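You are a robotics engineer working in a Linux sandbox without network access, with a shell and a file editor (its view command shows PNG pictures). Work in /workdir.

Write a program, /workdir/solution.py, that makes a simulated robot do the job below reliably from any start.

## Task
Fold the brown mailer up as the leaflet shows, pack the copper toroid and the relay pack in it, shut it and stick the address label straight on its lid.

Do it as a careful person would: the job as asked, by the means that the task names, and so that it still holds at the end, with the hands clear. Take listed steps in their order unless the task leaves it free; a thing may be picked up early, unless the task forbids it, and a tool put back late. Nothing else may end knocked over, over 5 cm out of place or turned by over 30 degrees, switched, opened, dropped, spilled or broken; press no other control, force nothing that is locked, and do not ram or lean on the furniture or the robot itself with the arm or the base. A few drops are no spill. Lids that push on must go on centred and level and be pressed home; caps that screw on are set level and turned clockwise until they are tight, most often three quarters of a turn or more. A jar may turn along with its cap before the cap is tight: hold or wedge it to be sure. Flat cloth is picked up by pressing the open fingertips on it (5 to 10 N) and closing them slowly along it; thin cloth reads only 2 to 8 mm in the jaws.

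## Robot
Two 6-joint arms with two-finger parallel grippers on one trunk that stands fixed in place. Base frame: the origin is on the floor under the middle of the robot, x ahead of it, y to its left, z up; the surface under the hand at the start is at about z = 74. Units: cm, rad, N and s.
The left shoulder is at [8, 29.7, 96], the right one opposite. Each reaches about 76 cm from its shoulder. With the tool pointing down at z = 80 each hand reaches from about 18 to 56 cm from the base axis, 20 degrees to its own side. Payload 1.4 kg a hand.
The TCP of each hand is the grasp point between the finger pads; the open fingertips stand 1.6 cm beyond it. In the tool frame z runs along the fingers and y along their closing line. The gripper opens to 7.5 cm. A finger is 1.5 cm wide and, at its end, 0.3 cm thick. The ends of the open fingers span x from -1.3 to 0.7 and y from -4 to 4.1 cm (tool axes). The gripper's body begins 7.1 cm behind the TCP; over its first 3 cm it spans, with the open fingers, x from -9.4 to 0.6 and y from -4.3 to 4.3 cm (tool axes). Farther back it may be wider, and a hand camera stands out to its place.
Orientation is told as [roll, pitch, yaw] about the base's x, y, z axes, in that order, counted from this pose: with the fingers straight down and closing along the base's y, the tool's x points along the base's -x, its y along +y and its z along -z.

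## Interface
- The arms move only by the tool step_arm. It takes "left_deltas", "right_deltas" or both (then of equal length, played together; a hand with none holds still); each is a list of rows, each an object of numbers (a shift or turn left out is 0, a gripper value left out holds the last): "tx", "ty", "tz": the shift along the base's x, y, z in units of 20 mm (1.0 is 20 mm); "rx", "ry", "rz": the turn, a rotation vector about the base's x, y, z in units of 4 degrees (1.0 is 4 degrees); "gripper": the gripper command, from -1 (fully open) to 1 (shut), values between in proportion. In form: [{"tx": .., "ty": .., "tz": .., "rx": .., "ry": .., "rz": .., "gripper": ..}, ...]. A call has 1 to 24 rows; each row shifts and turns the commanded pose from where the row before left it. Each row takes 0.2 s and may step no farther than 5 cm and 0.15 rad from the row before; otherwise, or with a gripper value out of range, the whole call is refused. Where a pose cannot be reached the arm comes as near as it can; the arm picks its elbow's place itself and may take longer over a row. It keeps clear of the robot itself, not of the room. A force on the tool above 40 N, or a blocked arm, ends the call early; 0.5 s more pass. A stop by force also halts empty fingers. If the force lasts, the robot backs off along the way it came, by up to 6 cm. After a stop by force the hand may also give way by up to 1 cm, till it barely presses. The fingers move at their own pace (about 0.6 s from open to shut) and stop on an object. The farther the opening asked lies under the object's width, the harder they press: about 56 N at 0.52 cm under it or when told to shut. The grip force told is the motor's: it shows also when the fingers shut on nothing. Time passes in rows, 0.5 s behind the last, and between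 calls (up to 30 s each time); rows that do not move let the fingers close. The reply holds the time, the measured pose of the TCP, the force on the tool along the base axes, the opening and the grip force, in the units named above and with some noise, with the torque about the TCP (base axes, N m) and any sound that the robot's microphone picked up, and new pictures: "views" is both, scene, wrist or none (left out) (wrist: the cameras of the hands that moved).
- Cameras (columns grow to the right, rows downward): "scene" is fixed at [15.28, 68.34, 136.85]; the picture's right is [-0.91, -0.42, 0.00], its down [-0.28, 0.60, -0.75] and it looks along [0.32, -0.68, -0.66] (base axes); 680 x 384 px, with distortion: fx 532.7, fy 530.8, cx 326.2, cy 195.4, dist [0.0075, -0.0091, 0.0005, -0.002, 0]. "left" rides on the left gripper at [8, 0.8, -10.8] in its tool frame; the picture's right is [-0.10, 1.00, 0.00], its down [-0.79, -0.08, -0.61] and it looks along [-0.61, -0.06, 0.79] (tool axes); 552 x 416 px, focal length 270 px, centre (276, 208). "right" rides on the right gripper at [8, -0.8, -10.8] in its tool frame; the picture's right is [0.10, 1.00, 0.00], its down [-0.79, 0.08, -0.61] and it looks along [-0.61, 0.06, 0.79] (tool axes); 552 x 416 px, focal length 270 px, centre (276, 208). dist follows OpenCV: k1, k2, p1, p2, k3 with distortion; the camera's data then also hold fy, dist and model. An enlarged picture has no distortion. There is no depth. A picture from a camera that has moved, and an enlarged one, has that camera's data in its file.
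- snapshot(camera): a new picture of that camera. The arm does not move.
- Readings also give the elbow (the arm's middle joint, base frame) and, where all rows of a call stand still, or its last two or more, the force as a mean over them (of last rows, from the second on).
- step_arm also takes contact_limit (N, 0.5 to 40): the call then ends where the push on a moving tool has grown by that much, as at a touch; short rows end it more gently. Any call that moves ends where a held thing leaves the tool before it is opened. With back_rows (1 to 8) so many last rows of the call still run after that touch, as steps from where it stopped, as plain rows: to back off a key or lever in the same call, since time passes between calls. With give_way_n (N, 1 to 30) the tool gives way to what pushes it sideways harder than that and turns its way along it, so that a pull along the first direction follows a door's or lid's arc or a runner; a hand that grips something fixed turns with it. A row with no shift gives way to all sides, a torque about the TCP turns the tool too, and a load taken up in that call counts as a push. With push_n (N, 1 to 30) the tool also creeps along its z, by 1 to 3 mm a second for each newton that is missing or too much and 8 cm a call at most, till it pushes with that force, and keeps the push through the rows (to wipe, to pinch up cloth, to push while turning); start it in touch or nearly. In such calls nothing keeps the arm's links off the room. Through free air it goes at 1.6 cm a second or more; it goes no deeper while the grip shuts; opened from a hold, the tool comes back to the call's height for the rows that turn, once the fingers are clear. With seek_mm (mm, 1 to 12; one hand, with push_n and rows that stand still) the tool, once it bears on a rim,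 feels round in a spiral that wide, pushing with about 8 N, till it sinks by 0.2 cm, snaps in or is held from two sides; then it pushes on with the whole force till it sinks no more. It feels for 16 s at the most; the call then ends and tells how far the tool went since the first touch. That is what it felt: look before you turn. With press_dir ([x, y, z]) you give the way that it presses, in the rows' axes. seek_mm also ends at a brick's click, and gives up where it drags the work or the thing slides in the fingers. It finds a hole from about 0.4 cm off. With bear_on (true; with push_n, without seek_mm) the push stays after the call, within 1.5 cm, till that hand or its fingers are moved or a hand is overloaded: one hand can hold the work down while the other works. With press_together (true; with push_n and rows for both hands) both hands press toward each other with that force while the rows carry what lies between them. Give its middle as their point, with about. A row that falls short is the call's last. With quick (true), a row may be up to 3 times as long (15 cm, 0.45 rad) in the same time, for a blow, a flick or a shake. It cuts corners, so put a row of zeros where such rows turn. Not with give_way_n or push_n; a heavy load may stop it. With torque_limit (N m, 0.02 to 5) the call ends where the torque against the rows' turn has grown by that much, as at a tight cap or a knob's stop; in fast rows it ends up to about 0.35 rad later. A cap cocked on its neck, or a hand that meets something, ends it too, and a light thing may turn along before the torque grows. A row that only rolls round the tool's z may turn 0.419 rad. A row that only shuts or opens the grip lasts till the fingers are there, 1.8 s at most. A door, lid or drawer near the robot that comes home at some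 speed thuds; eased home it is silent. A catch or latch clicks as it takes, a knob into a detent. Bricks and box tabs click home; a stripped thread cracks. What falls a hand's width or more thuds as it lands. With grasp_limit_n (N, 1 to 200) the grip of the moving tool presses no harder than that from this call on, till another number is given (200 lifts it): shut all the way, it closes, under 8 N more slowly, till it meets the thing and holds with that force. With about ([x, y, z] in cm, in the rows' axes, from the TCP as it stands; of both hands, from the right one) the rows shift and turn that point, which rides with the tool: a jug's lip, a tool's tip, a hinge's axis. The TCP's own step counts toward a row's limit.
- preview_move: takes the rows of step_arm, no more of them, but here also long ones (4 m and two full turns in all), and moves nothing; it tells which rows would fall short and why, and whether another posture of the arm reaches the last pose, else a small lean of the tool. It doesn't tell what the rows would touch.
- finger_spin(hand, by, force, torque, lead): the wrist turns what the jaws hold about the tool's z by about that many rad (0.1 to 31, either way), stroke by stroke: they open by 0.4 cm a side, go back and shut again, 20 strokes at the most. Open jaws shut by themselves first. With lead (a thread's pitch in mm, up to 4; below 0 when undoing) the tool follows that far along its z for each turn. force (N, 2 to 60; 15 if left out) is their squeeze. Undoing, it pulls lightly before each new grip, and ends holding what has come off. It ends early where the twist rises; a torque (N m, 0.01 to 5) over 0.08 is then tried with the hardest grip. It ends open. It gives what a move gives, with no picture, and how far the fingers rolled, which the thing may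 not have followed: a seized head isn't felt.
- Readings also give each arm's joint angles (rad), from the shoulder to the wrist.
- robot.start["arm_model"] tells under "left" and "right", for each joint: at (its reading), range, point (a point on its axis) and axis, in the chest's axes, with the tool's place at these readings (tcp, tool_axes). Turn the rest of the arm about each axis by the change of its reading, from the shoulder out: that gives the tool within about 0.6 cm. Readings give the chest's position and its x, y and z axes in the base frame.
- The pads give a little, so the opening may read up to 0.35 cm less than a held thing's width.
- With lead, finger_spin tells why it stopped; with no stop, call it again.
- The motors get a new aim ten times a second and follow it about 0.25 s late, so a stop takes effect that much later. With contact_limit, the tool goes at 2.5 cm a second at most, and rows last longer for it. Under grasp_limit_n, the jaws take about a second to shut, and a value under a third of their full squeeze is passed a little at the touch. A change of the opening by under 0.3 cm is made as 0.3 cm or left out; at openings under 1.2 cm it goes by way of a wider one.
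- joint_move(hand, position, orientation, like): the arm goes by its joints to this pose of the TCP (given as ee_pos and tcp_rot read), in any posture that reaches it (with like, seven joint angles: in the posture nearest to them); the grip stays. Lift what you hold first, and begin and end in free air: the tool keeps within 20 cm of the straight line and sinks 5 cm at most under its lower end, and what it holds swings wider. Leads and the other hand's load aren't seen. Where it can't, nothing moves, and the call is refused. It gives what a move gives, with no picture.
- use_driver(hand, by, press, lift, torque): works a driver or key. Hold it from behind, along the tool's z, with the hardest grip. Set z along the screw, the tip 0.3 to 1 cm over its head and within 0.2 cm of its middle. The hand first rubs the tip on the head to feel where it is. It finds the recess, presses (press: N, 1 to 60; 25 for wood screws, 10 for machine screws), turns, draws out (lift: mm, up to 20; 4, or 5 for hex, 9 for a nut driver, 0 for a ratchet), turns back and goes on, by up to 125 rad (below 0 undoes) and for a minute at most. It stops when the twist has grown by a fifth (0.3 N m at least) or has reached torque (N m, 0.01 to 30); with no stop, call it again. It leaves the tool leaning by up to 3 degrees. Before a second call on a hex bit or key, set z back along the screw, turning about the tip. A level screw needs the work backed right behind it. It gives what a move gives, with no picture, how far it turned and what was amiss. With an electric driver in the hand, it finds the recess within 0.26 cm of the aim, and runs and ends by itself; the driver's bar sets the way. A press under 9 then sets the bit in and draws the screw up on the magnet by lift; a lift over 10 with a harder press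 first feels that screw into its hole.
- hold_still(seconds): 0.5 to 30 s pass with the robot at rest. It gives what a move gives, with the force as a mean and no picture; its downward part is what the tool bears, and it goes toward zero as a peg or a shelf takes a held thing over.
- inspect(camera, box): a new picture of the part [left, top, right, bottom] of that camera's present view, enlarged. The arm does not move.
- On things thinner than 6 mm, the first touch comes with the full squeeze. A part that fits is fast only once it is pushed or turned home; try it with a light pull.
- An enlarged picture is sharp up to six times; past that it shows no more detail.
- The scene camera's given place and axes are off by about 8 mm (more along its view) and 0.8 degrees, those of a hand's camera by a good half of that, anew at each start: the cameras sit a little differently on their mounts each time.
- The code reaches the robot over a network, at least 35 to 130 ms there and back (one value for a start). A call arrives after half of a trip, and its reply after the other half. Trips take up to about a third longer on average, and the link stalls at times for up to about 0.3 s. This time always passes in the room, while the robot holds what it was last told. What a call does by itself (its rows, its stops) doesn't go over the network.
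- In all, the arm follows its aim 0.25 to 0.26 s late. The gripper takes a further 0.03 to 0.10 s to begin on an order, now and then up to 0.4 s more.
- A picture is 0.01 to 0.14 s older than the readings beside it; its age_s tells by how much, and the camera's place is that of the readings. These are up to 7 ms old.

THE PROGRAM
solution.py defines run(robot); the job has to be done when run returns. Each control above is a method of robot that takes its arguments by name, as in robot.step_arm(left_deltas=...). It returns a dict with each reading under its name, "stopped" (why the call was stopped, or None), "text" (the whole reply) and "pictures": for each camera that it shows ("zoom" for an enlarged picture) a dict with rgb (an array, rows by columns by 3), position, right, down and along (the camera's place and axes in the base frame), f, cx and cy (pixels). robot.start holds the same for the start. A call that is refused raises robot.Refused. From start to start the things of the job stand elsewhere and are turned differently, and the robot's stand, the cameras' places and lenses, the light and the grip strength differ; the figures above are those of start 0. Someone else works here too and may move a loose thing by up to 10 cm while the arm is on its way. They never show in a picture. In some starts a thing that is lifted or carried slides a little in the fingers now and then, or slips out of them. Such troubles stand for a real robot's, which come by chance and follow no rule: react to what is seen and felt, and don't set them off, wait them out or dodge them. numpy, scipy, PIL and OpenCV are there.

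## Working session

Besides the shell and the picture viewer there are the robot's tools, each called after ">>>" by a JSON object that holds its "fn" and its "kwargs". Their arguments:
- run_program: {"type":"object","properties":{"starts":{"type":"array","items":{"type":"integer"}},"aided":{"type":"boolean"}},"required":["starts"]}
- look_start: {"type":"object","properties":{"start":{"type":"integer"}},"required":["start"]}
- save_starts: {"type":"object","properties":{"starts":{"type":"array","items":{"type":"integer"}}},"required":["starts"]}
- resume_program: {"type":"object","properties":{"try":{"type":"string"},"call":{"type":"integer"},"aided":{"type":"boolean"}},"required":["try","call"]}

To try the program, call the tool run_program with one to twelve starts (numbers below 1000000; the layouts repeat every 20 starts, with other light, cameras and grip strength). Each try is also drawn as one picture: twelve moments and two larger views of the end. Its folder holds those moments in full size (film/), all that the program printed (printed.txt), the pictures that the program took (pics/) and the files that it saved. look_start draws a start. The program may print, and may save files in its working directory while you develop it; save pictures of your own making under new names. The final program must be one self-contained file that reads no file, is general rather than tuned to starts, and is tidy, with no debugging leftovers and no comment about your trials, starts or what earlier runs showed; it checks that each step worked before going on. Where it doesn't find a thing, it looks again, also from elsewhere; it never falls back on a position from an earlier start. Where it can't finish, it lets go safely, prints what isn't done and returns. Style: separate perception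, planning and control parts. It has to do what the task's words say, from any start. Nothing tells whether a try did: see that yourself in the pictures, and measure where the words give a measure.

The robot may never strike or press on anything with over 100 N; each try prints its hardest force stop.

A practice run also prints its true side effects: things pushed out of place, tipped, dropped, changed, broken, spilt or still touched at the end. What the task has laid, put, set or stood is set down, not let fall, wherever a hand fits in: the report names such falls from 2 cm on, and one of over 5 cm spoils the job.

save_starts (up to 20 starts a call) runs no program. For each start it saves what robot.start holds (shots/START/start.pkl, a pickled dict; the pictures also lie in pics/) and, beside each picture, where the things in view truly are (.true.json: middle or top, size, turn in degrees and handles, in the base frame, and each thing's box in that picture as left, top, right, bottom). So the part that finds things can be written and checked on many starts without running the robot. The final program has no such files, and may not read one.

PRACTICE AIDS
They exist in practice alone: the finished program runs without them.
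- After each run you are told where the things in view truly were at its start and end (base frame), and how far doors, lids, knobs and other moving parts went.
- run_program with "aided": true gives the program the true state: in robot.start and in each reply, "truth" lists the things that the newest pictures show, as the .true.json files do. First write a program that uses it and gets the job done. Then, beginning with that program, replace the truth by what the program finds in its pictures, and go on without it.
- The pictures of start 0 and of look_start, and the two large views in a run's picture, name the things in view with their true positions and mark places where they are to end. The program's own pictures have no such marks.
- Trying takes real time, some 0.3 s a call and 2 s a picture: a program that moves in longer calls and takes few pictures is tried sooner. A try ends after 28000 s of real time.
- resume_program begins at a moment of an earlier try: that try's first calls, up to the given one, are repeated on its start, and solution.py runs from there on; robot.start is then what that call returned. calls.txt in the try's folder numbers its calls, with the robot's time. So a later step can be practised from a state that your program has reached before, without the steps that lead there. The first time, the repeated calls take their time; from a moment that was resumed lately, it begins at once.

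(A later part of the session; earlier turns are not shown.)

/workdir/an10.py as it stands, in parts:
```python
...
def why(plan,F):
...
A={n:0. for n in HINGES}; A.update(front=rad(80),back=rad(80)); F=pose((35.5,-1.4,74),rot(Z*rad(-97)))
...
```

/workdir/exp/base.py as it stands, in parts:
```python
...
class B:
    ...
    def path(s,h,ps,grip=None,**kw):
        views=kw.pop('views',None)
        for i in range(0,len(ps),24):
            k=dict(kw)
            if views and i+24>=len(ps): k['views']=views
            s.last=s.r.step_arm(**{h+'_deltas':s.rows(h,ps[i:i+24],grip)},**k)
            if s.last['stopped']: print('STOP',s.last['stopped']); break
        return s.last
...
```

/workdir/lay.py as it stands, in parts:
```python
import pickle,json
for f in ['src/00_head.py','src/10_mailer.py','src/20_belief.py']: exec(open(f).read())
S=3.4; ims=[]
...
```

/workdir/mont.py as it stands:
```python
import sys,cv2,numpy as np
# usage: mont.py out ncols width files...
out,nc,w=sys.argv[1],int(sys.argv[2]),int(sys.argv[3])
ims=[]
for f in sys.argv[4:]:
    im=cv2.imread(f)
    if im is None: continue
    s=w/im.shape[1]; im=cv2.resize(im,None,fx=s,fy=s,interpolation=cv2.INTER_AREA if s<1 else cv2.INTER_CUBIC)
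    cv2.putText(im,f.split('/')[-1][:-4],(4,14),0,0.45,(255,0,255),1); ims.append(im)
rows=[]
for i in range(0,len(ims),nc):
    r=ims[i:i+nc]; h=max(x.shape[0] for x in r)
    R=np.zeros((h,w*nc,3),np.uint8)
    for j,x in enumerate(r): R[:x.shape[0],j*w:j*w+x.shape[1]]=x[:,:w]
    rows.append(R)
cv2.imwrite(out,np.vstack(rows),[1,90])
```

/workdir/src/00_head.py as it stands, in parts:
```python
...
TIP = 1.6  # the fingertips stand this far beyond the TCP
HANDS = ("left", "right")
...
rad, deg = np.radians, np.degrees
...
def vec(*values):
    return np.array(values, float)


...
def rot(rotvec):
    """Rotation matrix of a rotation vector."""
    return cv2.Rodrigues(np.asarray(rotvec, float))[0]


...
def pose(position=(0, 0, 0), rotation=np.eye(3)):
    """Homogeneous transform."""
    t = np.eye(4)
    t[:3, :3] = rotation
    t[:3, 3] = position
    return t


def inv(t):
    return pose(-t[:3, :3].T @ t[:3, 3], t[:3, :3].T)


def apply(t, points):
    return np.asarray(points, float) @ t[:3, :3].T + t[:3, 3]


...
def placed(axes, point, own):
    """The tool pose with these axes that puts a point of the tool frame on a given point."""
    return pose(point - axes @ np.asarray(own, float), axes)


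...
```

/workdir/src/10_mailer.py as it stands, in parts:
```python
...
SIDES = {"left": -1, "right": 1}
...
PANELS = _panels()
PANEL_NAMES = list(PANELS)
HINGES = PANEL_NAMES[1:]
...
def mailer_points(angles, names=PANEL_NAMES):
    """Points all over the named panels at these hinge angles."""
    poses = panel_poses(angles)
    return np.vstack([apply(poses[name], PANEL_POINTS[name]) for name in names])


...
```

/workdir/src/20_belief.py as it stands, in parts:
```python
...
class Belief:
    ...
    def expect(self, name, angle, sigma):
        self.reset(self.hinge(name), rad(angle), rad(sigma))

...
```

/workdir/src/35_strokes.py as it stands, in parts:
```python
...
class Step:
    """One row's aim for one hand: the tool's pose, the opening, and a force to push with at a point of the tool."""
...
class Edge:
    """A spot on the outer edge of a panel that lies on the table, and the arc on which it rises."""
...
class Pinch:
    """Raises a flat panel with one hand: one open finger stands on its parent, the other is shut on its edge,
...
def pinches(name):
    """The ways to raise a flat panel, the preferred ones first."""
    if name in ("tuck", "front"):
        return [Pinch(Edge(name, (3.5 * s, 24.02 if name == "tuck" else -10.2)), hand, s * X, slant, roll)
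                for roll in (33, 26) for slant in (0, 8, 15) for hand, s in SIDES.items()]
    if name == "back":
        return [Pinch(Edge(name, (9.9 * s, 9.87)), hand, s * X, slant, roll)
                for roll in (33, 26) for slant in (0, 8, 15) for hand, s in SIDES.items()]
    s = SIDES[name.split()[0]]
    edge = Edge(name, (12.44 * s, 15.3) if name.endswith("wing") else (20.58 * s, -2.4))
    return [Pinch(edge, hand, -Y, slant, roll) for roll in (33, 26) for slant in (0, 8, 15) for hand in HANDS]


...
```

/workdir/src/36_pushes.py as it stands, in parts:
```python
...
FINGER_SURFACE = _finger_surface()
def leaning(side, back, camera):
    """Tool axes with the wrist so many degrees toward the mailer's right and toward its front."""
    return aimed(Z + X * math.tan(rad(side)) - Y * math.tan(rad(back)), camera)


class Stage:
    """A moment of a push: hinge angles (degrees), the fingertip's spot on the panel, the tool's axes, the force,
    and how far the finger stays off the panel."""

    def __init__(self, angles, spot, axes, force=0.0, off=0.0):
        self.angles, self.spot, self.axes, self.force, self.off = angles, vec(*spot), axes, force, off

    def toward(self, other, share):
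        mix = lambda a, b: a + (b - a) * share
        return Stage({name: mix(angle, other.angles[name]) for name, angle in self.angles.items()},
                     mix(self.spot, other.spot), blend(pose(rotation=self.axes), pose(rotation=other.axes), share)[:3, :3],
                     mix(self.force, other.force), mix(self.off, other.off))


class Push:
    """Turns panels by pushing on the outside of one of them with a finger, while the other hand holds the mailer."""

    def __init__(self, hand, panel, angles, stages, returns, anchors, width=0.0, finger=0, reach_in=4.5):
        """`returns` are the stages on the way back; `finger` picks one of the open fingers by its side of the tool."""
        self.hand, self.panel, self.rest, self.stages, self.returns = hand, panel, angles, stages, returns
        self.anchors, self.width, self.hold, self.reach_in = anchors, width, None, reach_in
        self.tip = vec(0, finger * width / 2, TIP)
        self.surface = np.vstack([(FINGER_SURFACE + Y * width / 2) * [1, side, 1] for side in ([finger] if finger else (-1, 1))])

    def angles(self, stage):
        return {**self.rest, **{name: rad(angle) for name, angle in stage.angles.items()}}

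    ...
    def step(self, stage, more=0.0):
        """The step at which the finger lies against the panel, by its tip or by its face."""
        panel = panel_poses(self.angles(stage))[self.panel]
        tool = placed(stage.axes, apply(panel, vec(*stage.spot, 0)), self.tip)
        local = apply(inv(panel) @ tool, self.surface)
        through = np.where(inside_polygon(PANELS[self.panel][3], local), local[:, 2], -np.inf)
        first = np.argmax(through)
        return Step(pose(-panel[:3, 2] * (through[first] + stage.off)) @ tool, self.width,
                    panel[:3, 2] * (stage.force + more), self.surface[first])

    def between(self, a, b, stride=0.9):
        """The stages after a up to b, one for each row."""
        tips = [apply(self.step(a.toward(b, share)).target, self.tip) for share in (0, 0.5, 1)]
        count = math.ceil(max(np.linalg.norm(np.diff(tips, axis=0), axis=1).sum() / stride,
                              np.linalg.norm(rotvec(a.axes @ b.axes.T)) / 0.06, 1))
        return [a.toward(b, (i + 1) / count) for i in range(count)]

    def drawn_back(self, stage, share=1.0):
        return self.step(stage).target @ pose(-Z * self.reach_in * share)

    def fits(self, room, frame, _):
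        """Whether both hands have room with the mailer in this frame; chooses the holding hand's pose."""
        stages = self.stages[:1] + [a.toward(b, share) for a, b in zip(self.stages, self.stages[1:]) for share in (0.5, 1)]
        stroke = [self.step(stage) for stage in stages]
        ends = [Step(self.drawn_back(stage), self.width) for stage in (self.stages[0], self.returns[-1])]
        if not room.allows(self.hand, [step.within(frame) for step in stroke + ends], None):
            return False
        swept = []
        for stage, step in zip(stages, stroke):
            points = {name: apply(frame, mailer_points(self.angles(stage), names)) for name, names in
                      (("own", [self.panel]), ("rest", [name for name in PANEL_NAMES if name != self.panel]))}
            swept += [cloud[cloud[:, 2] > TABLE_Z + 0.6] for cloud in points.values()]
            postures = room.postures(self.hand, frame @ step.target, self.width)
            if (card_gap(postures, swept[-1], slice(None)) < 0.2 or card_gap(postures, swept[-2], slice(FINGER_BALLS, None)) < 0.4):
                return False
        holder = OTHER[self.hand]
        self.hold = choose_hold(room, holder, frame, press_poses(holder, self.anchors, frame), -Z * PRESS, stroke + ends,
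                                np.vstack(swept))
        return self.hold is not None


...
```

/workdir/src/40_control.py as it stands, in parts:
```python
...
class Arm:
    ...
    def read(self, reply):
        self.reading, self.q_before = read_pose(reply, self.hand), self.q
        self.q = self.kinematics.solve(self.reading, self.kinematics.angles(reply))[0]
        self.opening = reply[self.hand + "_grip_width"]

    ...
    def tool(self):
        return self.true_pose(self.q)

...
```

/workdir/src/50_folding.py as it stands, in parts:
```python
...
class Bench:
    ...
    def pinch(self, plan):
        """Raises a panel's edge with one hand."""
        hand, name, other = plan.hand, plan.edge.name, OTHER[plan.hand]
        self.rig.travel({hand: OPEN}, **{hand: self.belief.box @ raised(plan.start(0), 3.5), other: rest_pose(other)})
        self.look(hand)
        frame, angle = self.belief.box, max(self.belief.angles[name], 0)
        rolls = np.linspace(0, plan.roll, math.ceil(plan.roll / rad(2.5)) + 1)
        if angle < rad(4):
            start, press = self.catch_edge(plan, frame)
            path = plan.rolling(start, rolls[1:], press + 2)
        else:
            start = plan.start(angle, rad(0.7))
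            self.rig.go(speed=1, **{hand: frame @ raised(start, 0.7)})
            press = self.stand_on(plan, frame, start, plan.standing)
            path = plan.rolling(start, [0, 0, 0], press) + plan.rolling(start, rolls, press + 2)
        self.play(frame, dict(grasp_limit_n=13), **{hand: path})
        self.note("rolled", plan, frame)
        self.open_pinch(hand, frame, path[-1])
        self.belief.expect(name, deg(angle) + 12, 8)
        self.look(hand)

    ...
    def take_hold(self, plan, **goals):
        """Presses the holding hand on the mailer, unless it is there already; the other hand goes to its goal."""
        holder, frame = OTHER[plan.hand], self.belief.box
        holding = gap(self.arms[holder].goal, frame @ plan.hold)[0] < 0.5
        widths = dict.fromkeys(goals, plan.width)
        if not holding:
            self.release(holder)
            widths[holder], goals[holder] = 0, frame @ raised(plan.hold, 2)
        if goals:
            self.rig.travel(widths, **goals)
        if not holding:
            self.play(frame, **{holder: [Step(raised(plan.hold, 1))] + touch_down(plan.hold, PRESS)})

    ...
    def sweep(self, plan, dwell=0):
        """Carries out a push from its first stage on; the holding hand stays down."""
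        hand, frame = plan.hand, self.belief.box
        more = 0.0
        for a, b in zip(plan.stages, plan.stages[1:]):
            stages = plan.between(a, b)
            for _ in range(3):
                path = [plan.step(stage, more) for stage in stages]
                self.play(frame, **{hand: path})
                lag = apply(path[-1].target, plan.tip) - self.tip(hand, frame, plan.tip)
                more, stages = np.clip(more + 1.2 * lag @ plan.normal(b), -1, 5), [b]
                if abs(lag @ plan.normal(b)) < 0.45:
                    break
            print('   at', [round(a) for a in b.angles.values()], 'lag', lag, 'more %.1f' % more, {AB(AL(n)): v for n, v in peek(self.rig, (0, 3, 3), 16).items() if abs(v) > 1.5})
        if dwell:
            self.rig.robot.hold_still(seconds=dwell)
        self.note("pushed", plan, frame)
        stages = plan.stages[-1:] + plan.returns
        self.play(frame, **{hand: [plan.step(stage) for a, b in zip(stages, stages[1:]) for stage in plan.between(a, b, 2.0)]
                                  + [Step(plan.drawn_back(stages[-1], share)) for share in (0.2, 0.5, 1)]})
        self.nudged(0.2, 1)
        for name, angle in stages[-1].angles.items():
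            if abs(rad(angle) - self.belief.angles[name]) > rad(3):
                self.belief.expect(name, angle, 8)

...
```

```bash
cd /workdir && cat src/20_belief.py && cat an7.py an10.py last.sh build.py && ls runs/067_start14 runs/067_start14/film | head -80
```

```text
# ---------------------------------------------------------------- perception: cameras and estimation


class Picture:
    """An undistorted picture with its pinhole model and the pose that the robot reads for it."""

    def __init__(self, data, source):
        self.source = source
        self.f, self.centre = data["f"], vec(data["cx"] - 0.5, data["cy"] - 0.5)
        self.rgb = np.ascontiguousarray(data["rgb"])
        if np.any(data.get("dist", 0)):
            matrix = lambda fy: np.array([[self.f, 0, self.centre[0]], [0, fy, self.centre[1]], [0, 0, 1]])
            self.rgb = cv2.undistort(self.rgb, matrix(data["fy"]), np.array(data["dist"]), None, matrix(self.f))
        axes = np.array([data["right"], data["down"], data["along"]]).T
        self.read = pose(data["position"], Rotation.from_matrix(axes).as_matrix())
        self.pose = self.read
        self.size = vec(*self.rgb.shape[1::-1])
        self.smooth = cv2.GaussianBlur(self.rgb.astype(np.float32), (0, 0), 0.7) + 4
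        self.warmth = 1 - self.smooth[..., 2] / self.smooth[..., 0]

    def project(self, points):
        local = apply(inv(self.pose), points)
        return local[..., :2] / np.maximum(local[..., 2:], 1e-3) * self.f + self.centre

    def rays(self, pixels):
        flat = (np.asarray(pixels, float) - self.centre) / self.f
        return np.concatenate([flat, np.ones_like(flat[..., :1])], -1) @ self.pose[:3, :3].T

    def on_level(self, pixels, height):
        """Where the rays of these pixels meet a level plane."""
        rays = self.rays(pixels)
        return self.pose[:3, 3] + rays * (height - self.pose[2, 3]) / rays[..., 2:]

    def gradients(self, points, normals):
        """How the pixel of each point moves along its normal as the point moves in the room."""
        local = apply(inv(self.pose), points)
        along = -np.sum(normals * local[:, :2], 1) / local[:, 2]
        return (np.c_[normals, along] * self.f / local[:, 2:]) @ self.pose[:3, :3].T


def sample(image, pixels, border=0.0):
    pixels = pixels.astype(np.float32)
    return cv2.remap(image, pixels[..., 0], pixels[..., 1], cv2.INTER_LINEAR, borderValue=[border] * 3)


def twisted(t, twist):
    """A pose shifted, and turned about its own origin, along the base's axes."""
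    return pose(t[:3, 3] + twist[:3], rot(twist[3:]) @ t[:3, :3])


def gravity_torques(tool, points, axes):
    """Rough torque (N m) that the links' weight puts on each joint."""
    centres = [points[0], (points[1] + points[2]) / 2, (points[2] + points[3]) / 2, points[4], points[5],
               apply(tool, [-4.4, 0, -10])]
    weights = vec(0, 1.4, 1.0, 0.45, 0.4, 0.7) * 0.0981
    return vec(*[np.cross(weights[j:] @ (np.array(centres[j:]) - points[j]), -Z) @ axes[j] for j in range(6)])


def error_basis(kinematics, q, drive):
    """Twists of the true tool against the read one, a column for each unknown of unit variance:
    joint offsets, the tool's seat, sag, play (drive: each joint's last direction) and the arm's footing."""
    tool, points, axes = kinematics.chain(q)
    joints = np.vstack([np.cross(axes, tool[:3, 3] - points).T, axes.T]) * rad(1)
    seat = np.kron(np.diag([0.4, rad(1.5)]), tool[:3, :3])
    sag = joints * gravity_torques(tool, points, axes) * vec(0, 0.1, 0.1, 1, 1, 0)
    shift = np.eye(6, 3) * 0.3
    lean = np.vstack([np.cross(np.eye(3), tool[:3, 3] - points[0]).T, np.eye(3)]) * rad(0.6)
    return np.hstack([joints * 1.5, seat, sag[:, 1:5], joints * drive * 0.15, shift, lean])


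class Belief:
    """Gaussian estimate of both arms' errors, the scene camera's error and the mailer's state."""

    SIZES = {"left": 28, "right": 28, "left jitter": 6, "right jitter": 6, "scene": 6, "box": 6,
             "hinges": len(HINGES)}
    JITTER = np.r_[[0.06] * 3, [rad(0.17)] * 3]

    def __init__(self):
        ends = np.cumsum(list(self.SIZES.values()))
        self.part = {name: np.arange(end - size, end) for (name, size), end in zip(self.SIZES.items(), ends)}
        self.mean = np.zeros(ends[-1])
        self.cov = np.eye(ends[-1])
        self.reset("scene", 0, np.r_[[0.9] * 3, [rad(0.8)] * 3])
        for hand in HANDS:
            self.hand_moved(hand)

    def reset(self, part, mean, sigma):
        index = self.part[part] if isinstance(part, str) else np.atleast_1d(part)
        self.mean[index] = mean
        self.cov[index, :] = self.cov[:, index] = 0
        self.cov[index, index] = np.square(sigma)

    def loosen(self, part, sigma):
        index = self.part[part] if isinstance(part, str) else np.atleast_1d(part)
        self.cov[index, index] += np.square(sigma)

    def hand_moved(self, hand):
        self.reset(hand + " jitter", 0, self.JITTER)

    def hinge(self, name):
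        return self.part["hinges"][HINGES.index(name)]

    def set_flat(self, position, yaw, sigma):
        self.reset("box", np.r_[position[:2], TABLE_Z, 0, 0, yaw], [sigma, sigma, 0.02, 1e-3, 1e-3, sigma / 15])
        self.reset("hinges", 0, 2e-3)

    def expect(self, name, angle, sigma):
        self.reset(self.hinge(name), rad(angle), rad(sigma))

    @property
    def box(self):
        state = self.mean[self.part["box"]]
        return pose(state[:3], rot(np.r_[state[3:5], 0]) @ rot(Z * state[5]))

    @property
    def angles(self):
        return dict(zip(HINGES, self.mean[self.part["hinges"]]))

    def arm_error(self, hand, basis):
        return basis @ self.mean[self.part[hand]] + self.mean[self.part[hand + " jitter"]]

    def place_camera(self, picture):
        """Sets the picture's true pose; returns its twist's Jacobian and the point that it turns about."""
        jacobian = np.zeros((6, len(self.mean)))
        if picture.source == "scene":
            picture.pose = twisted(picture.read, self.mean[self.part["scene"]])
            jacobian[:, self.part["scene"]] = np.eye(6)
            return jacobian, picture.pose[:3, 3]
        tool = twisted(picture.tool, self.arm_error(picture.source, picture.basis))
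        picture.pose = tool @ picture.mount
        jacobian[:, self.part[picture.source]] = picture.basis
        jacobian[:, self.part[picture.source + " jitter"]] = np.eye(6)
        return jacobian, tool[:3, 3]

    def copy(self):
        other = Belief()
        other.mean, other.cov = self.mean.copy(), self.cov.copy()
        return other


class Outline:
    """Points along the edges of the mailer's panels."""

    def __init__(self, spacing=0.4):
        points, outward, panel = [], [], []
        for index, (_, _, _, corners) in enumerate(PANELS.values()):
            for a, b in zip(corners, np.roll(corners, -1, 0)):
                count = max(1, int(np.linalg.norm(b - a) / spacing))
                points += [a + (b - a) * (i + 0.5) / count for i in range(count)]
                outward += [np.cross(unit(b - a), Z)] * count
                panel += [index] * count
        self.points, self.outward, self.panel = np.array(points), np.array(outward), np.array(panel)
        self.carries = np.zeros((len(PANELS), len(HINGES)))
        for index, name in enumerate(PANEL_NAMES):
            while name != "base":
                self.carries[index, HINGES.index(name)] = 1
                name = PANELS[name][0]

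    @staticmethod
    def first_hit(poses, eye, targets):
        """Share of the way from the eye to each target at which a panel is met first (inf for none)."""
        nearest = np.full(len(targets), np.inf)
        for t, (_, _, _, corners) in zip(poses, PANELS.values()):
            back = inv(t)
            start, way = apply(back, eye), (targets - eye) @ back[:3, :3].T
            share = (CARD / 2 - start[2]) / np.where(np.abs(way[:, 2]) < 1e-9, 1e-9, way[:, 2])
            hit = (share > 0) & inside_polygon(corners, start + share[:, None] * way)
            nearest = np.where(hit, np.minimum(nearest, share), nearest)
        return nearest

    def placed(self, belief):
        box = belief.box
        local = panel_poses(belief.angles)
        poses = np.array([box @ local[name] for name in PANEL_NAMES])
        own = poses[self.panel]
        points = np.einsum("nij,nj->ni", own[:, :3, :3], self.points) + own[:, :3, 3]
        return poses, points, np.einsum("nij,nj->ni", own[:, :3, :3], self.outward), own[:, :3, 2]

    def jacobian(self, belief, poses, chosen, points, gradients):
        """Rows for residuals with these gradients, over the mailer's part of the state."""
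        rows = np.zeros((len(points), len(belief.mean)))
        rows[:, belief.part["box"]] = np.c_[gradients, np.cross(points - poses[0, :3, 3], gradients)]
        for j, name in enumerate(HINGES):
            _, pivot, axis, _ = PANELS[name]
            t = poses[j + 1]
            lever = np.cross(points - apply(t, pivot), gradients) @ (t[:3, :3] @ axis)
            rows[:, belief.hinge(name)] = lever * self.carries[self.panel[chosen], j]
        return rows


OUTLINE = Outline()


def silhouette_matches(picture, poses, points, outward, faces, reach):
    """Pairs the mailer's silhouette with steps from card to a paler ground in the picture."""
    eye = picture.pose[:3, 3]
    pixels = picture.project(points)
    tangents = picture.project(points + 0.05 * np.cross(faces, outward)) - pixels
    normals = tangents[:, ::-1] * [1, -1] / (np.linalg.norm(tangents, axis=1, keepdims=True) + 1e-9)
    normals *= np.sign(np.sum(normals * (picture.project(points + 0.05 * outward) - pixels), 1))[:, None]
    chosen = np.flatnonzero(np.all((pixels > 3) & (pixels < picture.size - 4), 1))
    scale = picture.f / np.linalg.norm(points - eye, axis=1)
    for beyond in (0.1, 0.5):
        probes = eye + picture.rays(pixels[chosen] + normals[chosen] * beyond * scale[chosen, None])
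        chosen = chosen[np.isinf(Outline.first_hit(poses, eye, probes))]
    if len(chosen) < 3:
        return chosen[:0], np.zeros((0, 2)), np.zeros((0, 2))
    pixels, normals = pixels[chosen], normals[chosen]
    steps = np.arange(-reach - 2, reach + 2.1, 0.5)
    lines = pixels[:, None] + normals[:, None] * steps[None, :, None]
    warmth = sample(picture.warmth, lines, np.nan)
    dark = sample(cv2.dilate((picture.smooth.max(2) < 75).astype(np.float32), np.ones((5, 5))), lines, 1.0) > 0
    drop = np.nan_to_num(warmth[:, :-4] - warmth[:, 4:]) * ~(dark[:, :-4] | dark[:, 4:]) * (warmth[:, 4:] < 0.3)
    steps, rows = steps[2:-2], np.arange(len(chosen))
    best = np.clip(np.argmax(drop * np.exp(-0.5 * (steps / reach) ** 2), 1), 2, len(steps) - 3)
    near = np.maximum(np.stack([drop[rows, best + k] for k in range(-2, 3)], 1), 0)
    offsets = steps[best] + 0.5 * (near @ np.arange(-2, 3)) / (near.sum(1) + 1e-9)
    good = (drop[rows, best] > 0.07) & ~dark[:, dark.shape[1] // 2]
    return chosen[good], normals[good], (pixels + normals * offsets[:, None])[good]


def fit_mailer(belief, pictures, reaches=(30, 20, 12, 8, 5, 3, 3)):
    """Updates the belief from these pictures; returns the number of edge points that agree."""
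    prior, precision = belief.mean.copy(), np.linalg.inv(belief.cov)
    for reach in reaches:
        poses, points, outward, faces = OUTLINE.placed(belief)
        rows, misses = [], []
        for picture in pictures:
            camera, pivot = belief.place_camera(picture)
            chosen, normals, targets = silhouette_matches(picture, poses, points, outward, faces, reach)
            gradients = picture.gradients(points[chosen], normals)
            rows.append(OUTLINE.jacobian(belief, poses, chosen, points[chosen], gradients)
                        - np.c_[gradients, np.cross(points[chosen] - pivot, gradients)] @ camera)
            misses.append(np.sum((targets - picture.project(points[chosen])) * normals, 1))
        rows, misses = np.vstack(rows), np.concatenate(misses)
        step, sigma = np.zeros_like(prior), max(reach / 4, 0.8)
        for width in (reach / 2, reach / 4, reach / 5, reach / 5):
            weights = 1 / (1 + ((misses - rows @ step) / width) ** 2) / sigma ** 2
            information = precision + rows.T @ (rows * weights[:, None])
            step = np.linalg.solve(information, rows.T @ (weights * misses) + precision @ (prior - belief.mean))
        belief.mean = belief.mean + step
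    belief.cov = np.linalg.inv(information)
    for picture in pictures:
        belief.place_camera(picture)
    return int(np.sum(np.abs(misses - rows @ step) < 1))


def find_fingertips(picture, mount):
    """The camera's mount, shifted so that the open fingertips lie where the picture shows them."""
    corners = np.array([[0.55, s * 3.87, TIP - 0.02] for s in (-1, 1)])
    picture.pose = mount
    bright = picture.smooth.max(2)
    found = []
    for pixel in picture.project(corners):
        radius = 0.085 * picture.f
        left, top = np.maximum(pixel - radius, 0).astype(int)
        patch = bright[top:int(pixel[1] + radius), left:int(pixel[0] + radius)]
        level = (np.percentile(patch, 3) + np.percentile(patch, 60)) / 2
        _, labels = cv2.connectedComponents((patch < level).astype(np.uint8))
        counts = np.bincount(labels[-1])[1:]
        if not counts.any():
            return None
        rows, columns = np.nonzero(labels == 1 + np.argmax(counts))
        end = rows < rows.min() + 0.005 * picture.f
        found.append(vec(left + columns[end].mean(), top + rows.min() - 0.5))

    def misses(shift):
        picture.pose = pose(shift) @ mount
        return np.r_[(picture.project(corners) - found).ravel(), shift]

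    fit = least_squares(misses, np.zeros(3))
    return pose(fit.x) @ mount if np.linalg.norm(fit.x) < 1.5 and np.abs(fit.fun[:4]).max() < 0.015 * picture.f else None
import pickle,glob,time,sys
for f in sorted(glob.glob('src/*.py')): exec(open(f).read())
np.set_printoptions(precision=1,suppress=True,linewidth=200)
st=pickle.load(open('shots/14/start.pkl','rb')); room=Room({h:Kinematics(st,h) for h in HANDS})
def test(opts,up,yaws=(-130,-110,-90),xs=range(26,42,3),ys=range(-16,17,4)):
    pts=mailer_points({n:rad(90) for n in up}); pts=pts[pts[:,2]>.5]
    for x in xs:
        row=''
        for yaw in yaws:
          for y in ys:
            F=pose((x,y,74),rot(Z*rad(yaw))); ch='.'
            for k,c in enumerate(opts):
                if c.fits(room,F,apply(F,pts)): ch=str(k); break
            row+='%3s'%ch
          row+='  |'
        print(x,row)
if __name__=='__main__':
  up=[]
  for n in ('tuck','right wing','left wing','front'):
    print(n,'pinch'); test(pinches(n),up); print(n,'fold'); test(folds(n),up); up.append(n)
from an7 import *
def why(plan,F):
    s=plan; frame=F
    stages = s.stages[:1] + [a.toward(b, share) for a, b in zip(s.stages, s.stages[1:]) for share in (0.5, 1)]
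    stroke=[s.step(x) for x in stages]+[Step(s.drawn_back(x),s.width) for x in (s.stages[0],s.returns[-1])]
    P=room.postures(s.hand,[frame@x.target for x in stroke],s.width)
    print(s.hand,'margin',deg(P.margin).min().round(),'lee %.1f'%room.leeway(s.hand,P).min(),'cmd %.1f'%room.body_leeway(s.hand,room.commanded(s.hand,[x.within(F) for x in stroke])).min(),end=' ')
    g=[]
    for st_,x in zip(stages,stroke):
        p=room.postures(s.hand,F@x.target,s.width); best=(9,)
        for n in PANEL_NAMES:
            c=apply(F,mailer_points(s.angles(st_),[n])); c=c[c[:,2]>74.6]
            if len(c):
                d=cKDTree(c).query(p.centres)[0]-p.radii
                if n==s.panel: d[:FINGER_BALLS]=9
                best=min(best,(round(d.min(),1),n,int(d.argmin())))
        g.append(best)
    k=np.argmin([b[0] for b in g]); print([float(b[0]) for b in g],g[k][1:],'fits',plan.fits(room,F,None))
A={n:0. for n in HINGES}; A.update(front=rad(80),back=rad(80)); F=pose((35.5,-1.4,74),rot(Z*rad(-97)))
if __name__=='__main__':
    print(FINGER_BALLS,len(HAND_BALLS))
    for p in ear_pushes('right back ear',A): why(p,F)
d=$(ls -d runs/* | tail -1); echo $d; cut -c1-${1:-260} $d/printed.txt
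import sys,glob
parts=[open(f).read() for f in sorted(glob.glob('src/*.py'))]
parts+=[open(f).read() for f in sys.argv[1:]]
open('solution.py','w').write('\n\n'.join(p.strip('\n')+'\n' for p in parts))
compile(open('solution.py').read(),'solution.py','exec')
runs/067_start14:
calls.txt
film
film.png
k05_look.pkl
k10_look.pkl
left_ears.pkl
pics
printed.txt
right_ears.pkl
s01_pushed.png
s02_right_back_ear.png
s03_pushed.png
s04_right_front_ear.png
s05_look_left.png
s05_look_right.png
s06_pushed.png
s07_left_back_ear.png
s08_pushed.png
s09_left_front_ear.png
s10_look_left.png
s10_look_right.png
solution.py

runs/067_start14/film:
00_206s.png
01_217s.png
02_229s.png
03_229s.png
04_241s.png
05_254s.png
06_267s.png
07_283s.png
08_300s.png
09_300s.png
10_316s.png
11_327s.png
```

View /workdir/start0/pics/000_scene.png

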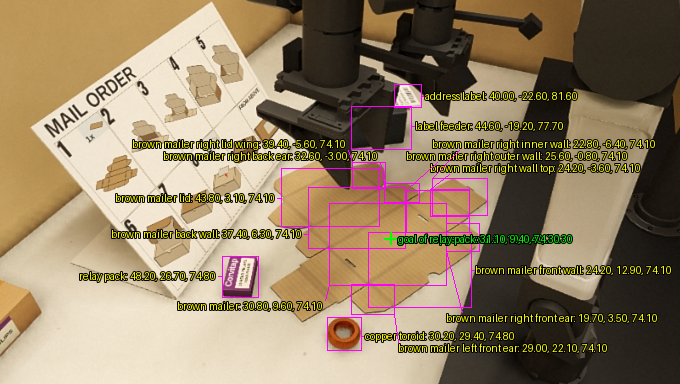

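```bash
cd /workdir && python3 mont.py v/a.jpg 2 650 runs/067_start14/s09_left_front_ear.png runs/067_start14/s10_look_left.png runs/067_start14/s10_look_right.png runs/067_start14/film/11_327s.png && tail -8 runs/067_start14/printed.txt | cut -c1-300
```

```text
   at [56, 85] lag [ 0.01  0.02 -0.12] more -0.2 {'lfe': 55.6, 'front': 90.8, 'back': 66.5, 'lbe': 87.5, 'rfe': 89.6, 'rbe': 89.1}
   at [87, 78] lag [-0.03 -0.14 -0.11] more -0.2 {'lfe': 90.5, 'front': 80.7, 'lbe': 87.5, 'back': 66.5, 'rfe': 89.6, 'rbe': 89.1}
   at [119, 73] lag [-0.01  0.19 -0.06] more -0.3 {'lfe': 120.4, 'front': 73.5, 'back': 66.5, 'lbe': 87.5, 'rfe': 89.6, 'rbe': 89.1}
   at [150, 70] lag [-0.18  0.23  0.01] more -0.7 {'lfe': 153.5, 'front': 71.7, 'back': 66.5, 'lbe': 87.5, 'rfe': 89.6, 'rbe': 89.1}
8 pushed [35.3, -1.7, 74.1] -97.0 0 bw=66 fw=71 lbe=87 lfe=154 lwt=1 lid=1 rbe=89 rfe=89
9 left_front_ear [35.3, -1.7, 74.1] -97.0 0 bw=66 fw=71 lbe=87 lfe=86 lwt=1 lid=1 rbe=89 rfe=89
10 look n 104 box 35.06 -1.58 -97.3 true [35.3, -1.7, 74.1] -97.0 0 back=66/66 front=71/71 lbe=87/87 lfe=86/86 lt=1/1 lid=1/0 rbe=89/88 rfe=89/89 t 326.9
CHECKPOINT left_ears call 215
```

View /workdir/v/a.jpg

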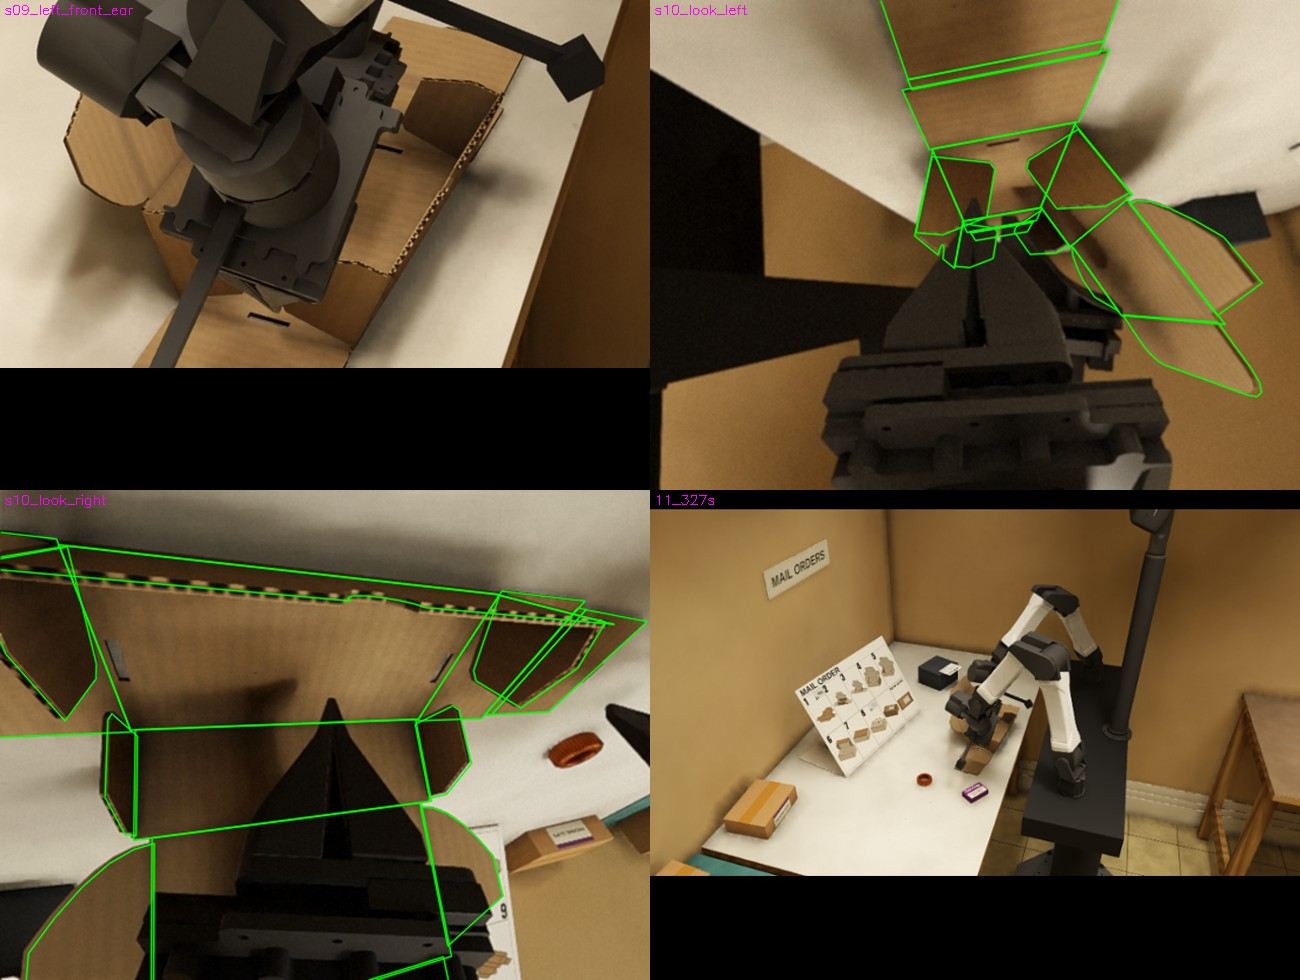

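```bash
cd /workdir && cp -r src old/src_b && python3 - <<'E'
import re
p='src/36_pushes.py'; s=open(p).read()
s=s.replace('''    """A moment of a push: hinge angles (degrees), the fingertip's spot on the panel, the tool's axes, the force,
    and how far the finger stays off the panel."""

    def __init__(self, angles, spot, axes, force=0.0, off=0.0):
        self.angles, self.spot, self.axes, self.force, self.off = angles, vec(*spot), axes, force, off
''','''    """A moment of a push: hinge angles (degrees), the fingertip's spot on the panel, the tool's axes, the force,
    how far the finger stays off the panel, and the opening."""

    def __init__(self, angles, spot, axes, force=0.0, off=0.0, width=0.0):
        self.angles, self.spot, self.axes, self.force, self.off, self.width = angles, vec(*spot), axes, force, off, width
''')
s=s.replace('mix(self.force, other.force), mix(self.off, other.off))','mix(self.force, other.force), mix(self.off, other.off), mix(self.width, other.width))')
s=s.replace('''    def __init__(self, hand, panel, angles, stages, returns, anchors, width=0.0, finger=0, reach_in=4.5):
        """`returns` are the stages on the way back; `finger` picks one of the open fingers by its side of the tool."""
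        self.hand, self.panel, self.rest, self.stages, self.returns = hand, panel, angles, stages, returns
        self.anchors, self.width, self.hold, self.reach_in = anchors, width, None, reach_in
        self.tip = vec(0, finger * width / 2, TIP)
        self.surface = np.vstack([(FINGER_SURFACE + Y * width / 2) * [1, side, 1] for side in ([finger] if finger else (-1, 1))])
''','''    def __init__(self, hand, panel, angles, stages, returns, anchors, finger=0, touched=(), reach_in=4.5):
        """`returns` are the stages on the way back; `finger` picks one of the open fingers by its side of the tool;
        `touched` are further panels that the fingers may touch."""
        self.hand, self.panel, self.rest, self.stages, self.returns = hand, panel, angles, stages, returns
        self.anchors, self.finger, self.touched, self.hold, self.reach_in = anchors, finger, [panel, *touched], None, reach_in

    def tip(self, stage):
        return vec(0, self.finger * stage.width / 2, TIP)
''')
s=s.replace('''        tool = placed(stage.axes, apply(panel, vec(*stage.spot, 0)), self.tip)
        local = apply(inv(panel) @ tool, self.surface)
''','''        tool = placed(stage.axes, apply(panel, vec(*stage.spot, 0)), self.tip(stage))
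        sides = [self.finger] if stage.width else (-1, 1)
        surface = np.vstack([(FINGER_SURFACE + Y * stage.width / 2) * [1, side, 1] for side in sides])
        local = apply(inv(panel) @ tool, surface)
''')
s=s.replace('''@ tool, self.width,
                    panel[:3, 2] * (stage.force + more), self.surface[first])''','''@ tool, stage.width,
                    panel[:3, 2] * (stage.force + more), surface[first])''')
s=s.replace('tips = [apply(self.step(a.toward(b, share)).target, self.tip) for share in (0, 0.5, 1)]','tips = [apply(self.step(stage).target, self.tip(stage)) for stage in (a, a.toward(b, 0.5), b)]')
s=s.replace('Step(self.drawn_back(stage), self.width)','Step(self.drawn_back(stage), stage.width)')
s=s.replace('(("own", [self.panel]), ("rest", [name for name in PANEL_NAMES if name != self.panel]))','(("own", self.touched), ("rest", [name for name in PANEL_NAMES if name not in self.touched]))')
s=s.replace('frame @ step.target, self.width)','frame @ step.target, stage.width)')
s+='''

def roll_pushes(side, angles):
    """The ways to raise a side wall and curl its strip over the ears, ending with a finger on either side of it."""
    s = SIDES[side]
    names = [side + part for part in (" outer", " top", " inner")]
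    bent = deg(angles[names[1]] + angles[names[2]])
    for back in (25, 32):
        def stage(outer, curl, reach, lean, force, off=0.0, width=0.0):
            top = min(0.6 * curl, 90)
            return Stage(dict(zip(names, (outer, top, curl - top))), (s * (15.11 + reach), 0), leaning(s * lean, back, -Y), force, off, width)
        stages = [stage(0, bent, 4.4, 40, 0, 0.5), stage(15, bent + 10, 4.0, 40, 0.7), stage(40, bent + 10, 3.6, 30, 0.7),
                  stage(68, bent + 10, 3.6, 15, 0.7), stage(92, bent + 12, 3.6, 5, 0.8), stage(96, 55, 3.6, 0, 1.6, 0, 3.0),
                  stage(96, 85, 3.8, 0, 1.6, 0, 5.8), stage(94, 115, 4.0, 0, 1.6, 0, 5.2), stage(92, 145, 4.3, 0, 1.6, 0, 3.8),
                  stage(90, 165, 4.5, 0, 1.6, 0, 2.3)]
        yield Push(side, names[2], angles, stages, stages[-1:], [(-u * s, -0.5) for u in (4, 6, 11.5, 13)], s,
                   names[:2] + [side + " front ear", side + " back ear"])
'''
open(p,'w').write(s)
p='src/50_folding.py'; s=open(p).read()
s=s.replace('widths = dict.fromkeys(goals, plan.width)','widths = dict.fromkeys(goals, plan.stages[0].width)')
s=s.replace('apply(path[-1].target, plan.tip) - self.tip(hand, frame, plan.tip)','apply(path[-1].target, plan.tip(b)) - self.tip(hand, frame, plan.tip(b))')
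s=s.replace("frame, angle = self.belief.box, max(self.belief.angles[name], 0)","frame, angle = self.belief.box, max(slope(self.belief.angles, name), 0)")
s=s.replace("        self.belief.expect(name, deg(angle) + 12, 8)\n","        self.belief.expect(name, deg(self.belief.angles[name]) + 8, 8)\n")
open(p,'w').write(s)
p='src/10_mailer.py'; s=open(p).read()
s+='''

def slope(angles, name):
    """How far a panel has turned from the table."""
    return 0.0 if name == "base" else angles[name] + slope(angles, PANELS[name][0])
'''
open(p,'w').write(s)
p='an10.py'; s=open(p).read()
s=s.replace("Step(s.drawn_back(x),s.width)","Step(s.drawn_back(x),x.width)").replace("for x in stroke],s.width)","for x in stroke],[x.width for x in stroke])").replace("F@x.target,s.width)","F@x.target,x.width)").replace("if n==s.panel:","if n in s.touched:")
open(p,'w').write(s)
E
cat > an13.py <<'E'
from an10 import *
A.update(front=rad(75),back=rad(75)); A.update({n:rad(88) for n in HINGES if 'ear' in n})
for side in HANDS:
    B=dict(A); B[side+' top']=rad(8); B[side+' inner']=rad(8)
    for p in roll_pushes(side,B):
        why(p,F)
    for st_ in p.stages:
        x=p.step(st_); print(st_.angles.values(),apply(x.target,p.tip(st_)),apply(x.target,p.tip(st_)*[1,-1,1]),x.at)
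    pts=mailer_points(A); pts=apply(F,pts[pts[:,2]>.6])
    print([q.fits(room,F,pts) for q in pinches(side+' inner')])
E
python3 an13.py
```

```text
left margin 42.0 lee 3.1 cmd 3.1 [6.4, 6.7, 6.8, 6.6, 6.4, 6.2, 6.1, 6.3, 5.9, 5.6, 5.2, 5.0, 4.7, 4.4, 4.2, 3.8, 3.5, 3.3, 3.1] ('front', 17) fits True
left margin 35.0 lee 1.5 cmd 1.5 [6.1, 6.3, 6.4, 6.2, 6.0, 6.0, 6.0, 6.2, 6.3, 6.3, 6.0, 5.5, 4.9, 4.4, 3.8, 3.3, 2.8, 2.5, 2.3] ('front', 17) fits True
dict_values([0, np.float64(9.6), np.float64(6.4)]) [-19.9   0.   -0.4] [-19.9   0.   -0.4] [ 0.6 -0.6 -0.4]
dict_values([15, np.float64(15.6), np.float64(10.4)]) [-18.4   0.    3.8] [-18.4   0.    3.8] [ 0.6 -0.6 -0.4]
dict_values([40, np.float64(15.6), np.float64(10.4)]) [-15.4   0.    7.3] [-15.4   0.    7.3] [ 0.6 -0.6 -0.6]
dict_values([68, np.float64(15.6), np.float64(10.4)]) [-11.2   0.    9.6] [-11.2   0.    9.6] [ 0.6 -0.3  1.6]
dict_values([92, np.float64(16.8), np.float64(11.2)]) [-7.   0.   9.7] [-7.   0.   9.7] [ 0.6 -0.3  1.6]
dict_values([96, 33.0, 22.0]) [-4.9  0.   8.3] [-7.9  0.   8.3] [ 0.6 -1.8  1.6]
dict_values([96, 51.0, 34.0]) [-3.9  0.   6.3] [-9.7  0.   6.3] [ 0.6 -2.9  1.6]
dict_values([94, 69.0, 46.0]) [-4.1  0.   4.2] [-9.3  0.   4.2] [ 0.6 -2.6  1.6]
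dict_values([92, 87.0, 58.0]) [-5.4  0.   2.2] [-9.2  0.   2.2] [ 0.6 -1.9  1.6]
dict_values([90, 90, 75]) [-6.8  0.   1.4] [-9.1  0.   1.4] [ 0.6 -1.1  1.6]
[np.False_, np.False_, np.False_, np.False_, np.True_, np.False_, np.False_, np.False_, np.False_, np.False_, np.True_, np.False_]
right margin 22.0 lee -0.4 cmd -0.4 [6.4, 6.7, 6.8, 6.6, 6.4, 6.2, 6.1, 6.3, 5.9, 5.6, 5.2, 5.0, 4.7, 4.4, 4.2, 3.8, 3.5, 3.3, 3.1] ('front', 40) fits False
right margin 14.0 lee -1.6 cmd -1.6 [6.1, 6.3, 6.4, 6.2, 6.0, 6.0, 6.0, 6.2, 6.3, 6.3, 6.0, 5.5, 4.9, 4.4, 3.8, 3.3, 2.8, 2.5, 2.3] ('front', 40) fits False
dict_values([0, np.float64(9.6), np.float64(6.4)]) [19.9  0.  -0.4] [19.9  0.  -0.4] [ 0.6  0.6 -0.4]
dict_values([15, np.float64(15.6), np.float64(10.4)]) [18.4  0.   3.8] [18.4  0.   3.8] [ 0.6  0.6 -0.4]
dict_values([40, np.float64(15.6), np.float64(10.4)]) [15.4  0.   7.3] [15.4  0.   7.3] [ 0.6  0.6 -0.6]
dict_values([68, np.float64(15.6), np.float64(10.4)]) [11.2  0.   9.6] [11.2  0.   9.6] [0.6 0.3 1.6]
dict_values([92, np.float64(16.8), np.float64(11.2)]) [7.  0.  9.7] [7.  0.  9.7] [0.6 0.3 1.6]
dict_values([96, 33.0, 22.0]) [4.9 0.  8.3] [7.9 0.  8.3] [0.6 1.8 1.6]
dict_values([96, 51.0, 34.0]) [3.9 0.  6.3] [9.7 0.  6.3] [0.6 2.9 1.6]
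dict_values([94, 69.0, 46.0]) [4.1 0.  4.2] [9.3 0.  4.2] [0.6 2.6 1.6]
dict_values([92, 87.0, 58.0]) [5.4 0.  2.2] [9.2 0.  2.2] [0.6 1.9 1.6]
dict_values([90, 90, 75]) [6.8 0.  1.4] [9.1 0.  1.4] [0.6 1.1 1.6]
[np.False_, np.False_, np.False_, np.False_, np.False_, np.False_, np.False_, np.False_, np.False_, np.False_, np.False_, np.False_]
```

```bash
cd /workdir && python3 - <<'E'
p='src/35_strokes.py'; s=open(p).read()
s=s.replace('''    edge = Edge(name, (12.44 * s, 15.3) if name.endswith("wing") else (20.58 * s, -2.4))
    return [Pinch(edge, hand, -Y, slant, roll) for roll in (33, 26) for slant in (0, 8, 15) for hand in HANDS]
''','''    return [Pinch(Edge(name, (20.58 * s, -2.8)), name.split()[0], -Y, slant, roll) for roll in (30, 24) for slant in (0, 8, 15, 22)]
''')
open(p,'w').write(s)
p='src/36_pushes.py'; s=open(p).read()
s=s.replace("stage(0, bent, 4.4, 40, 0, 0.5), stage(15, bent + 10, 4.0, 40, 0.7), stage(40, bent + 10, 3.6, 30, 0.7)","stage(outer, bent, 4.6, 52, 0, 0.2), stage(outer + 15, bent + 10, 4.2, 48, 0.7), stage(45, bent + 10, 3.6, 30, 0.7)")
s=s.replace("    bent = deg(angles[names[1]] + angles[names[2]])\n","    outer, bent = deg(angles[names[0]]), deg(angles[names[1]] + angles[names[2]])\n")
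s=s.replace("def stage(outer, curl, reach, lean, force, off=0.0, width=0.0):","def stage(wall, curl, reach, lean, force, off=0.0, width=0.0):").replace("(outer, top, curl - top)","(wall, top, curl - top)")
s=s.replace("for back in (25, 32):","for back in (25, 18):").replace("leaning(s * lean, back, -Y), force, off, width)","leaning(s * lean, np.interp(wall, [20, 90], [5, back]), -Y), force, off, width)")
open(p,'w').write(s)
E
cat > an13.py <<'E'
from an10 import *
A.update(front=rad(75),back=rad(75)); A.update({n:rad(88) for n in HINGES if 'ear' in n})
for x,yaw in ((35.5,-97),(38,-90),(40,-90)):
  F=pose((x,-1.4,74),rot(Z*rad(yaw)))
  for side in HANDS:
    B=dict(A); B[side+' top']=rad(8); B[side+' inner']=rad(8)
    for p in roll_pushes(side,B):
        why(p,F)
    pts=mailer_points(A); pts=apply(F,pts[pts[:,2]>.6])
    print([int(q.fits(room,F,pts)) for q in pinches(side+' inner')])
for st_ in p.stages:
        x=p.step(st_); print(vec(*st_.angles.values()),apply(x.target,p.tip(st_)),apply(x.target,p.tip(st_)*[1,-1,1]),x.at)
E
python3 an13.py
```

```text
left margin 36.0 lee 2.7 cmd 3.1 [7.6, 7.6, 7.6, 7.2, 5.8, 5.3, 5.6, 5.7, 5.9, 5.6, 5.2, 5.0, 4.7, 4.4, 4.2, 3.8, 3.5, 3.3, 3.1] ('front', 17) fits True
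left margin 36.0 lee 2.7 cmd 5.3 [7.6, 7.6, 7.6, 7.2, 5.5, 4.9, 5.1, 4.4, 4.3, 4.0, 3.6, 3.4, 3.1, 2.8, 2.6, 2.3, 2.1, 2.0, 1.9] ('left wing', 48) fits True
[0, 1, 1, 0, 0, 1, 1, 0]
right margin 36.0 lee 1.3 cmd 1.3 [7.6, 7.6, 7.6, 7.2, 5.8, 5.3, 5.6, 5.7, 5.9, 5.6, 5.2, 5.0, 4.7, 4.4, 4.2, 3.8, 3.5, 3.3, 3.1] ('front', 40) fits True
right margin 36.0 lee 2.7 cmd 3.5 [7.6, 7.6, 7.6, 7.2, 5.5, 4.9, 5.1, 4.4, 4.3, 4.0, 3.6, 3.4, 3.1, 2.8, 2.6, 2.3, 2.1, 2.0, 1.9] ('lid', 48) fits True
[0, 0, 0, 0, 0, 0, 0, 0]
left margin 36.0 lee 2.7 cmd 4.5 [7.6, 7.6, 7.6, 7.2, 5.8, 5.3, 5.6, 5.7, 5.9, 5.6, 5.2, 5.0, 4.7, 4.4, 4.2, 3.8, 3.5, 3.3, 3.1] ('front', 17) fits True
left margin 36.0 lee 2.7 cmd 6.6 [7.6, 7.6, 7.6, 7.2, 5.5, 4.9, 5.1, 4.4, 4.3, 4.0, 3.6, 3.4, 3.1, 2.8, 2.6, 2.3, 2.1, 2.0, 1.9] ('left wing', 48) fits True
[0, 1, 1, 0, 0, 1, 1, 0]
right margin 36.0 lee 2.7 cmd 4.5 [7.6, 7.6, 7.6, 7.2, 5.8, 5.3, 5.6, 5.7, 5.9, 5.6, 5.2, 5.0, 4.7, 4.4, 4.2, 3.8, 3.5, 3.3, 3.1] ('front', 40) fits True
right margin 36.0 lee 2.7 cmd 6.6 [7.6, 7.6, 7.6, 7.2, 5.5, 4.9, 5.1, 4.4, 4.3, 4.0, 3.6, 3.4, 3.1, 2.8, 2.6, 2.3, 2.1, 2.0, 1.9] ('lid', 48) fits True
[0, 1, 1, 0, 0, 1, 1, 0]
left margin 36.0 lee 2.7 cmd 6.4 [7.6, 7.6, 7.6, 7.2, 5.8, 5.3, 5.6, 5.7, 5.9, 5.6, 5.2, 5.0, 4.7, 4.4, 4.2, 3.8, 3.5, 3.3, 3.1] ('front', 17) fits True
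left margin 36.0 lee 2.7 cmd 7.2 [7.6, 7.6, 7.6, 7.2, 5.5, 4.9, 5.1, 4.4, 4.3, 4.0, 3.6, 3.4, 3.1, 2.8, 2.6, 2.3, 2.1, 2.0, 1.9] ('left wing', 48) fits True
[0, 1, 1, 1, 0, 1, 1, 1]
right margin 36.0 lee 2.7 cmd 6.4 [7.6, 7.6, 7.6, 7.2, 5.8, 5.3, 5.6, 5.7, 5.9, 5.6, 5.2, 5.0, 4.7, 4.4, 4.2, 3.8, 3.5, 3.3, 3.1] ('front', 40) fits True
right margin 36.0 lee 2.7 cmd 7.2 [7.6, 7.6, 7.6, 7.2, 5.5, 4.9, 5.1, 4.4, 4.3, 4.0, 3.6, 3.4, 3.1, 2.8, 2.6, 2.3, 2.1, 2.0, 1.9] ('lid', 48) fits True
[0, 1, 1, 1, 0, 1, 1, 1]
[0.  9.6 6.4] [19.8  0.   0.4] [19.8  0.   0.4] [-1.4  0.4  0.6]
[15.  15.6 10.4] [18.4  0.   4.2] [18.4  0.   4.2] [-0.5  0.5  0.4]
[45.  15.6 10.4] [14.6  0.   7.9] [14.6  0.   7.9] [0.6 0.3 1.6]
[68.  15.6 10.4] [11.1  0.   9.6] [11.1  0.   9.6] [0.6 0.3 1.6]
[92.  16.8 11.2] [7.  0.  9.6] [7.  0.  9.6] [0.6 0.3 1.6]
[96. 33. 22.] [4.9 0.  8.2] [7.9 0.  8.2] [0.6 1.8 1.6]
[96. 51. 34.] [3.9 0.  6.2] [9.7 0.  6.2] [0.6 2.9 1.6]
[94. 69. 46.] [4.2 0.  4.1] [9.4 0.  4.1] [0.6 2.6 1.6]
[92. 87. 58.] [5.5 0.  2.2] [9.3 0.  2.2] [0.6 1.9 1.6]
[90. 90. 75.] [6.9 0.  1.4] [9.2 0.  1.4] [0.6 1.1 1.6]
```

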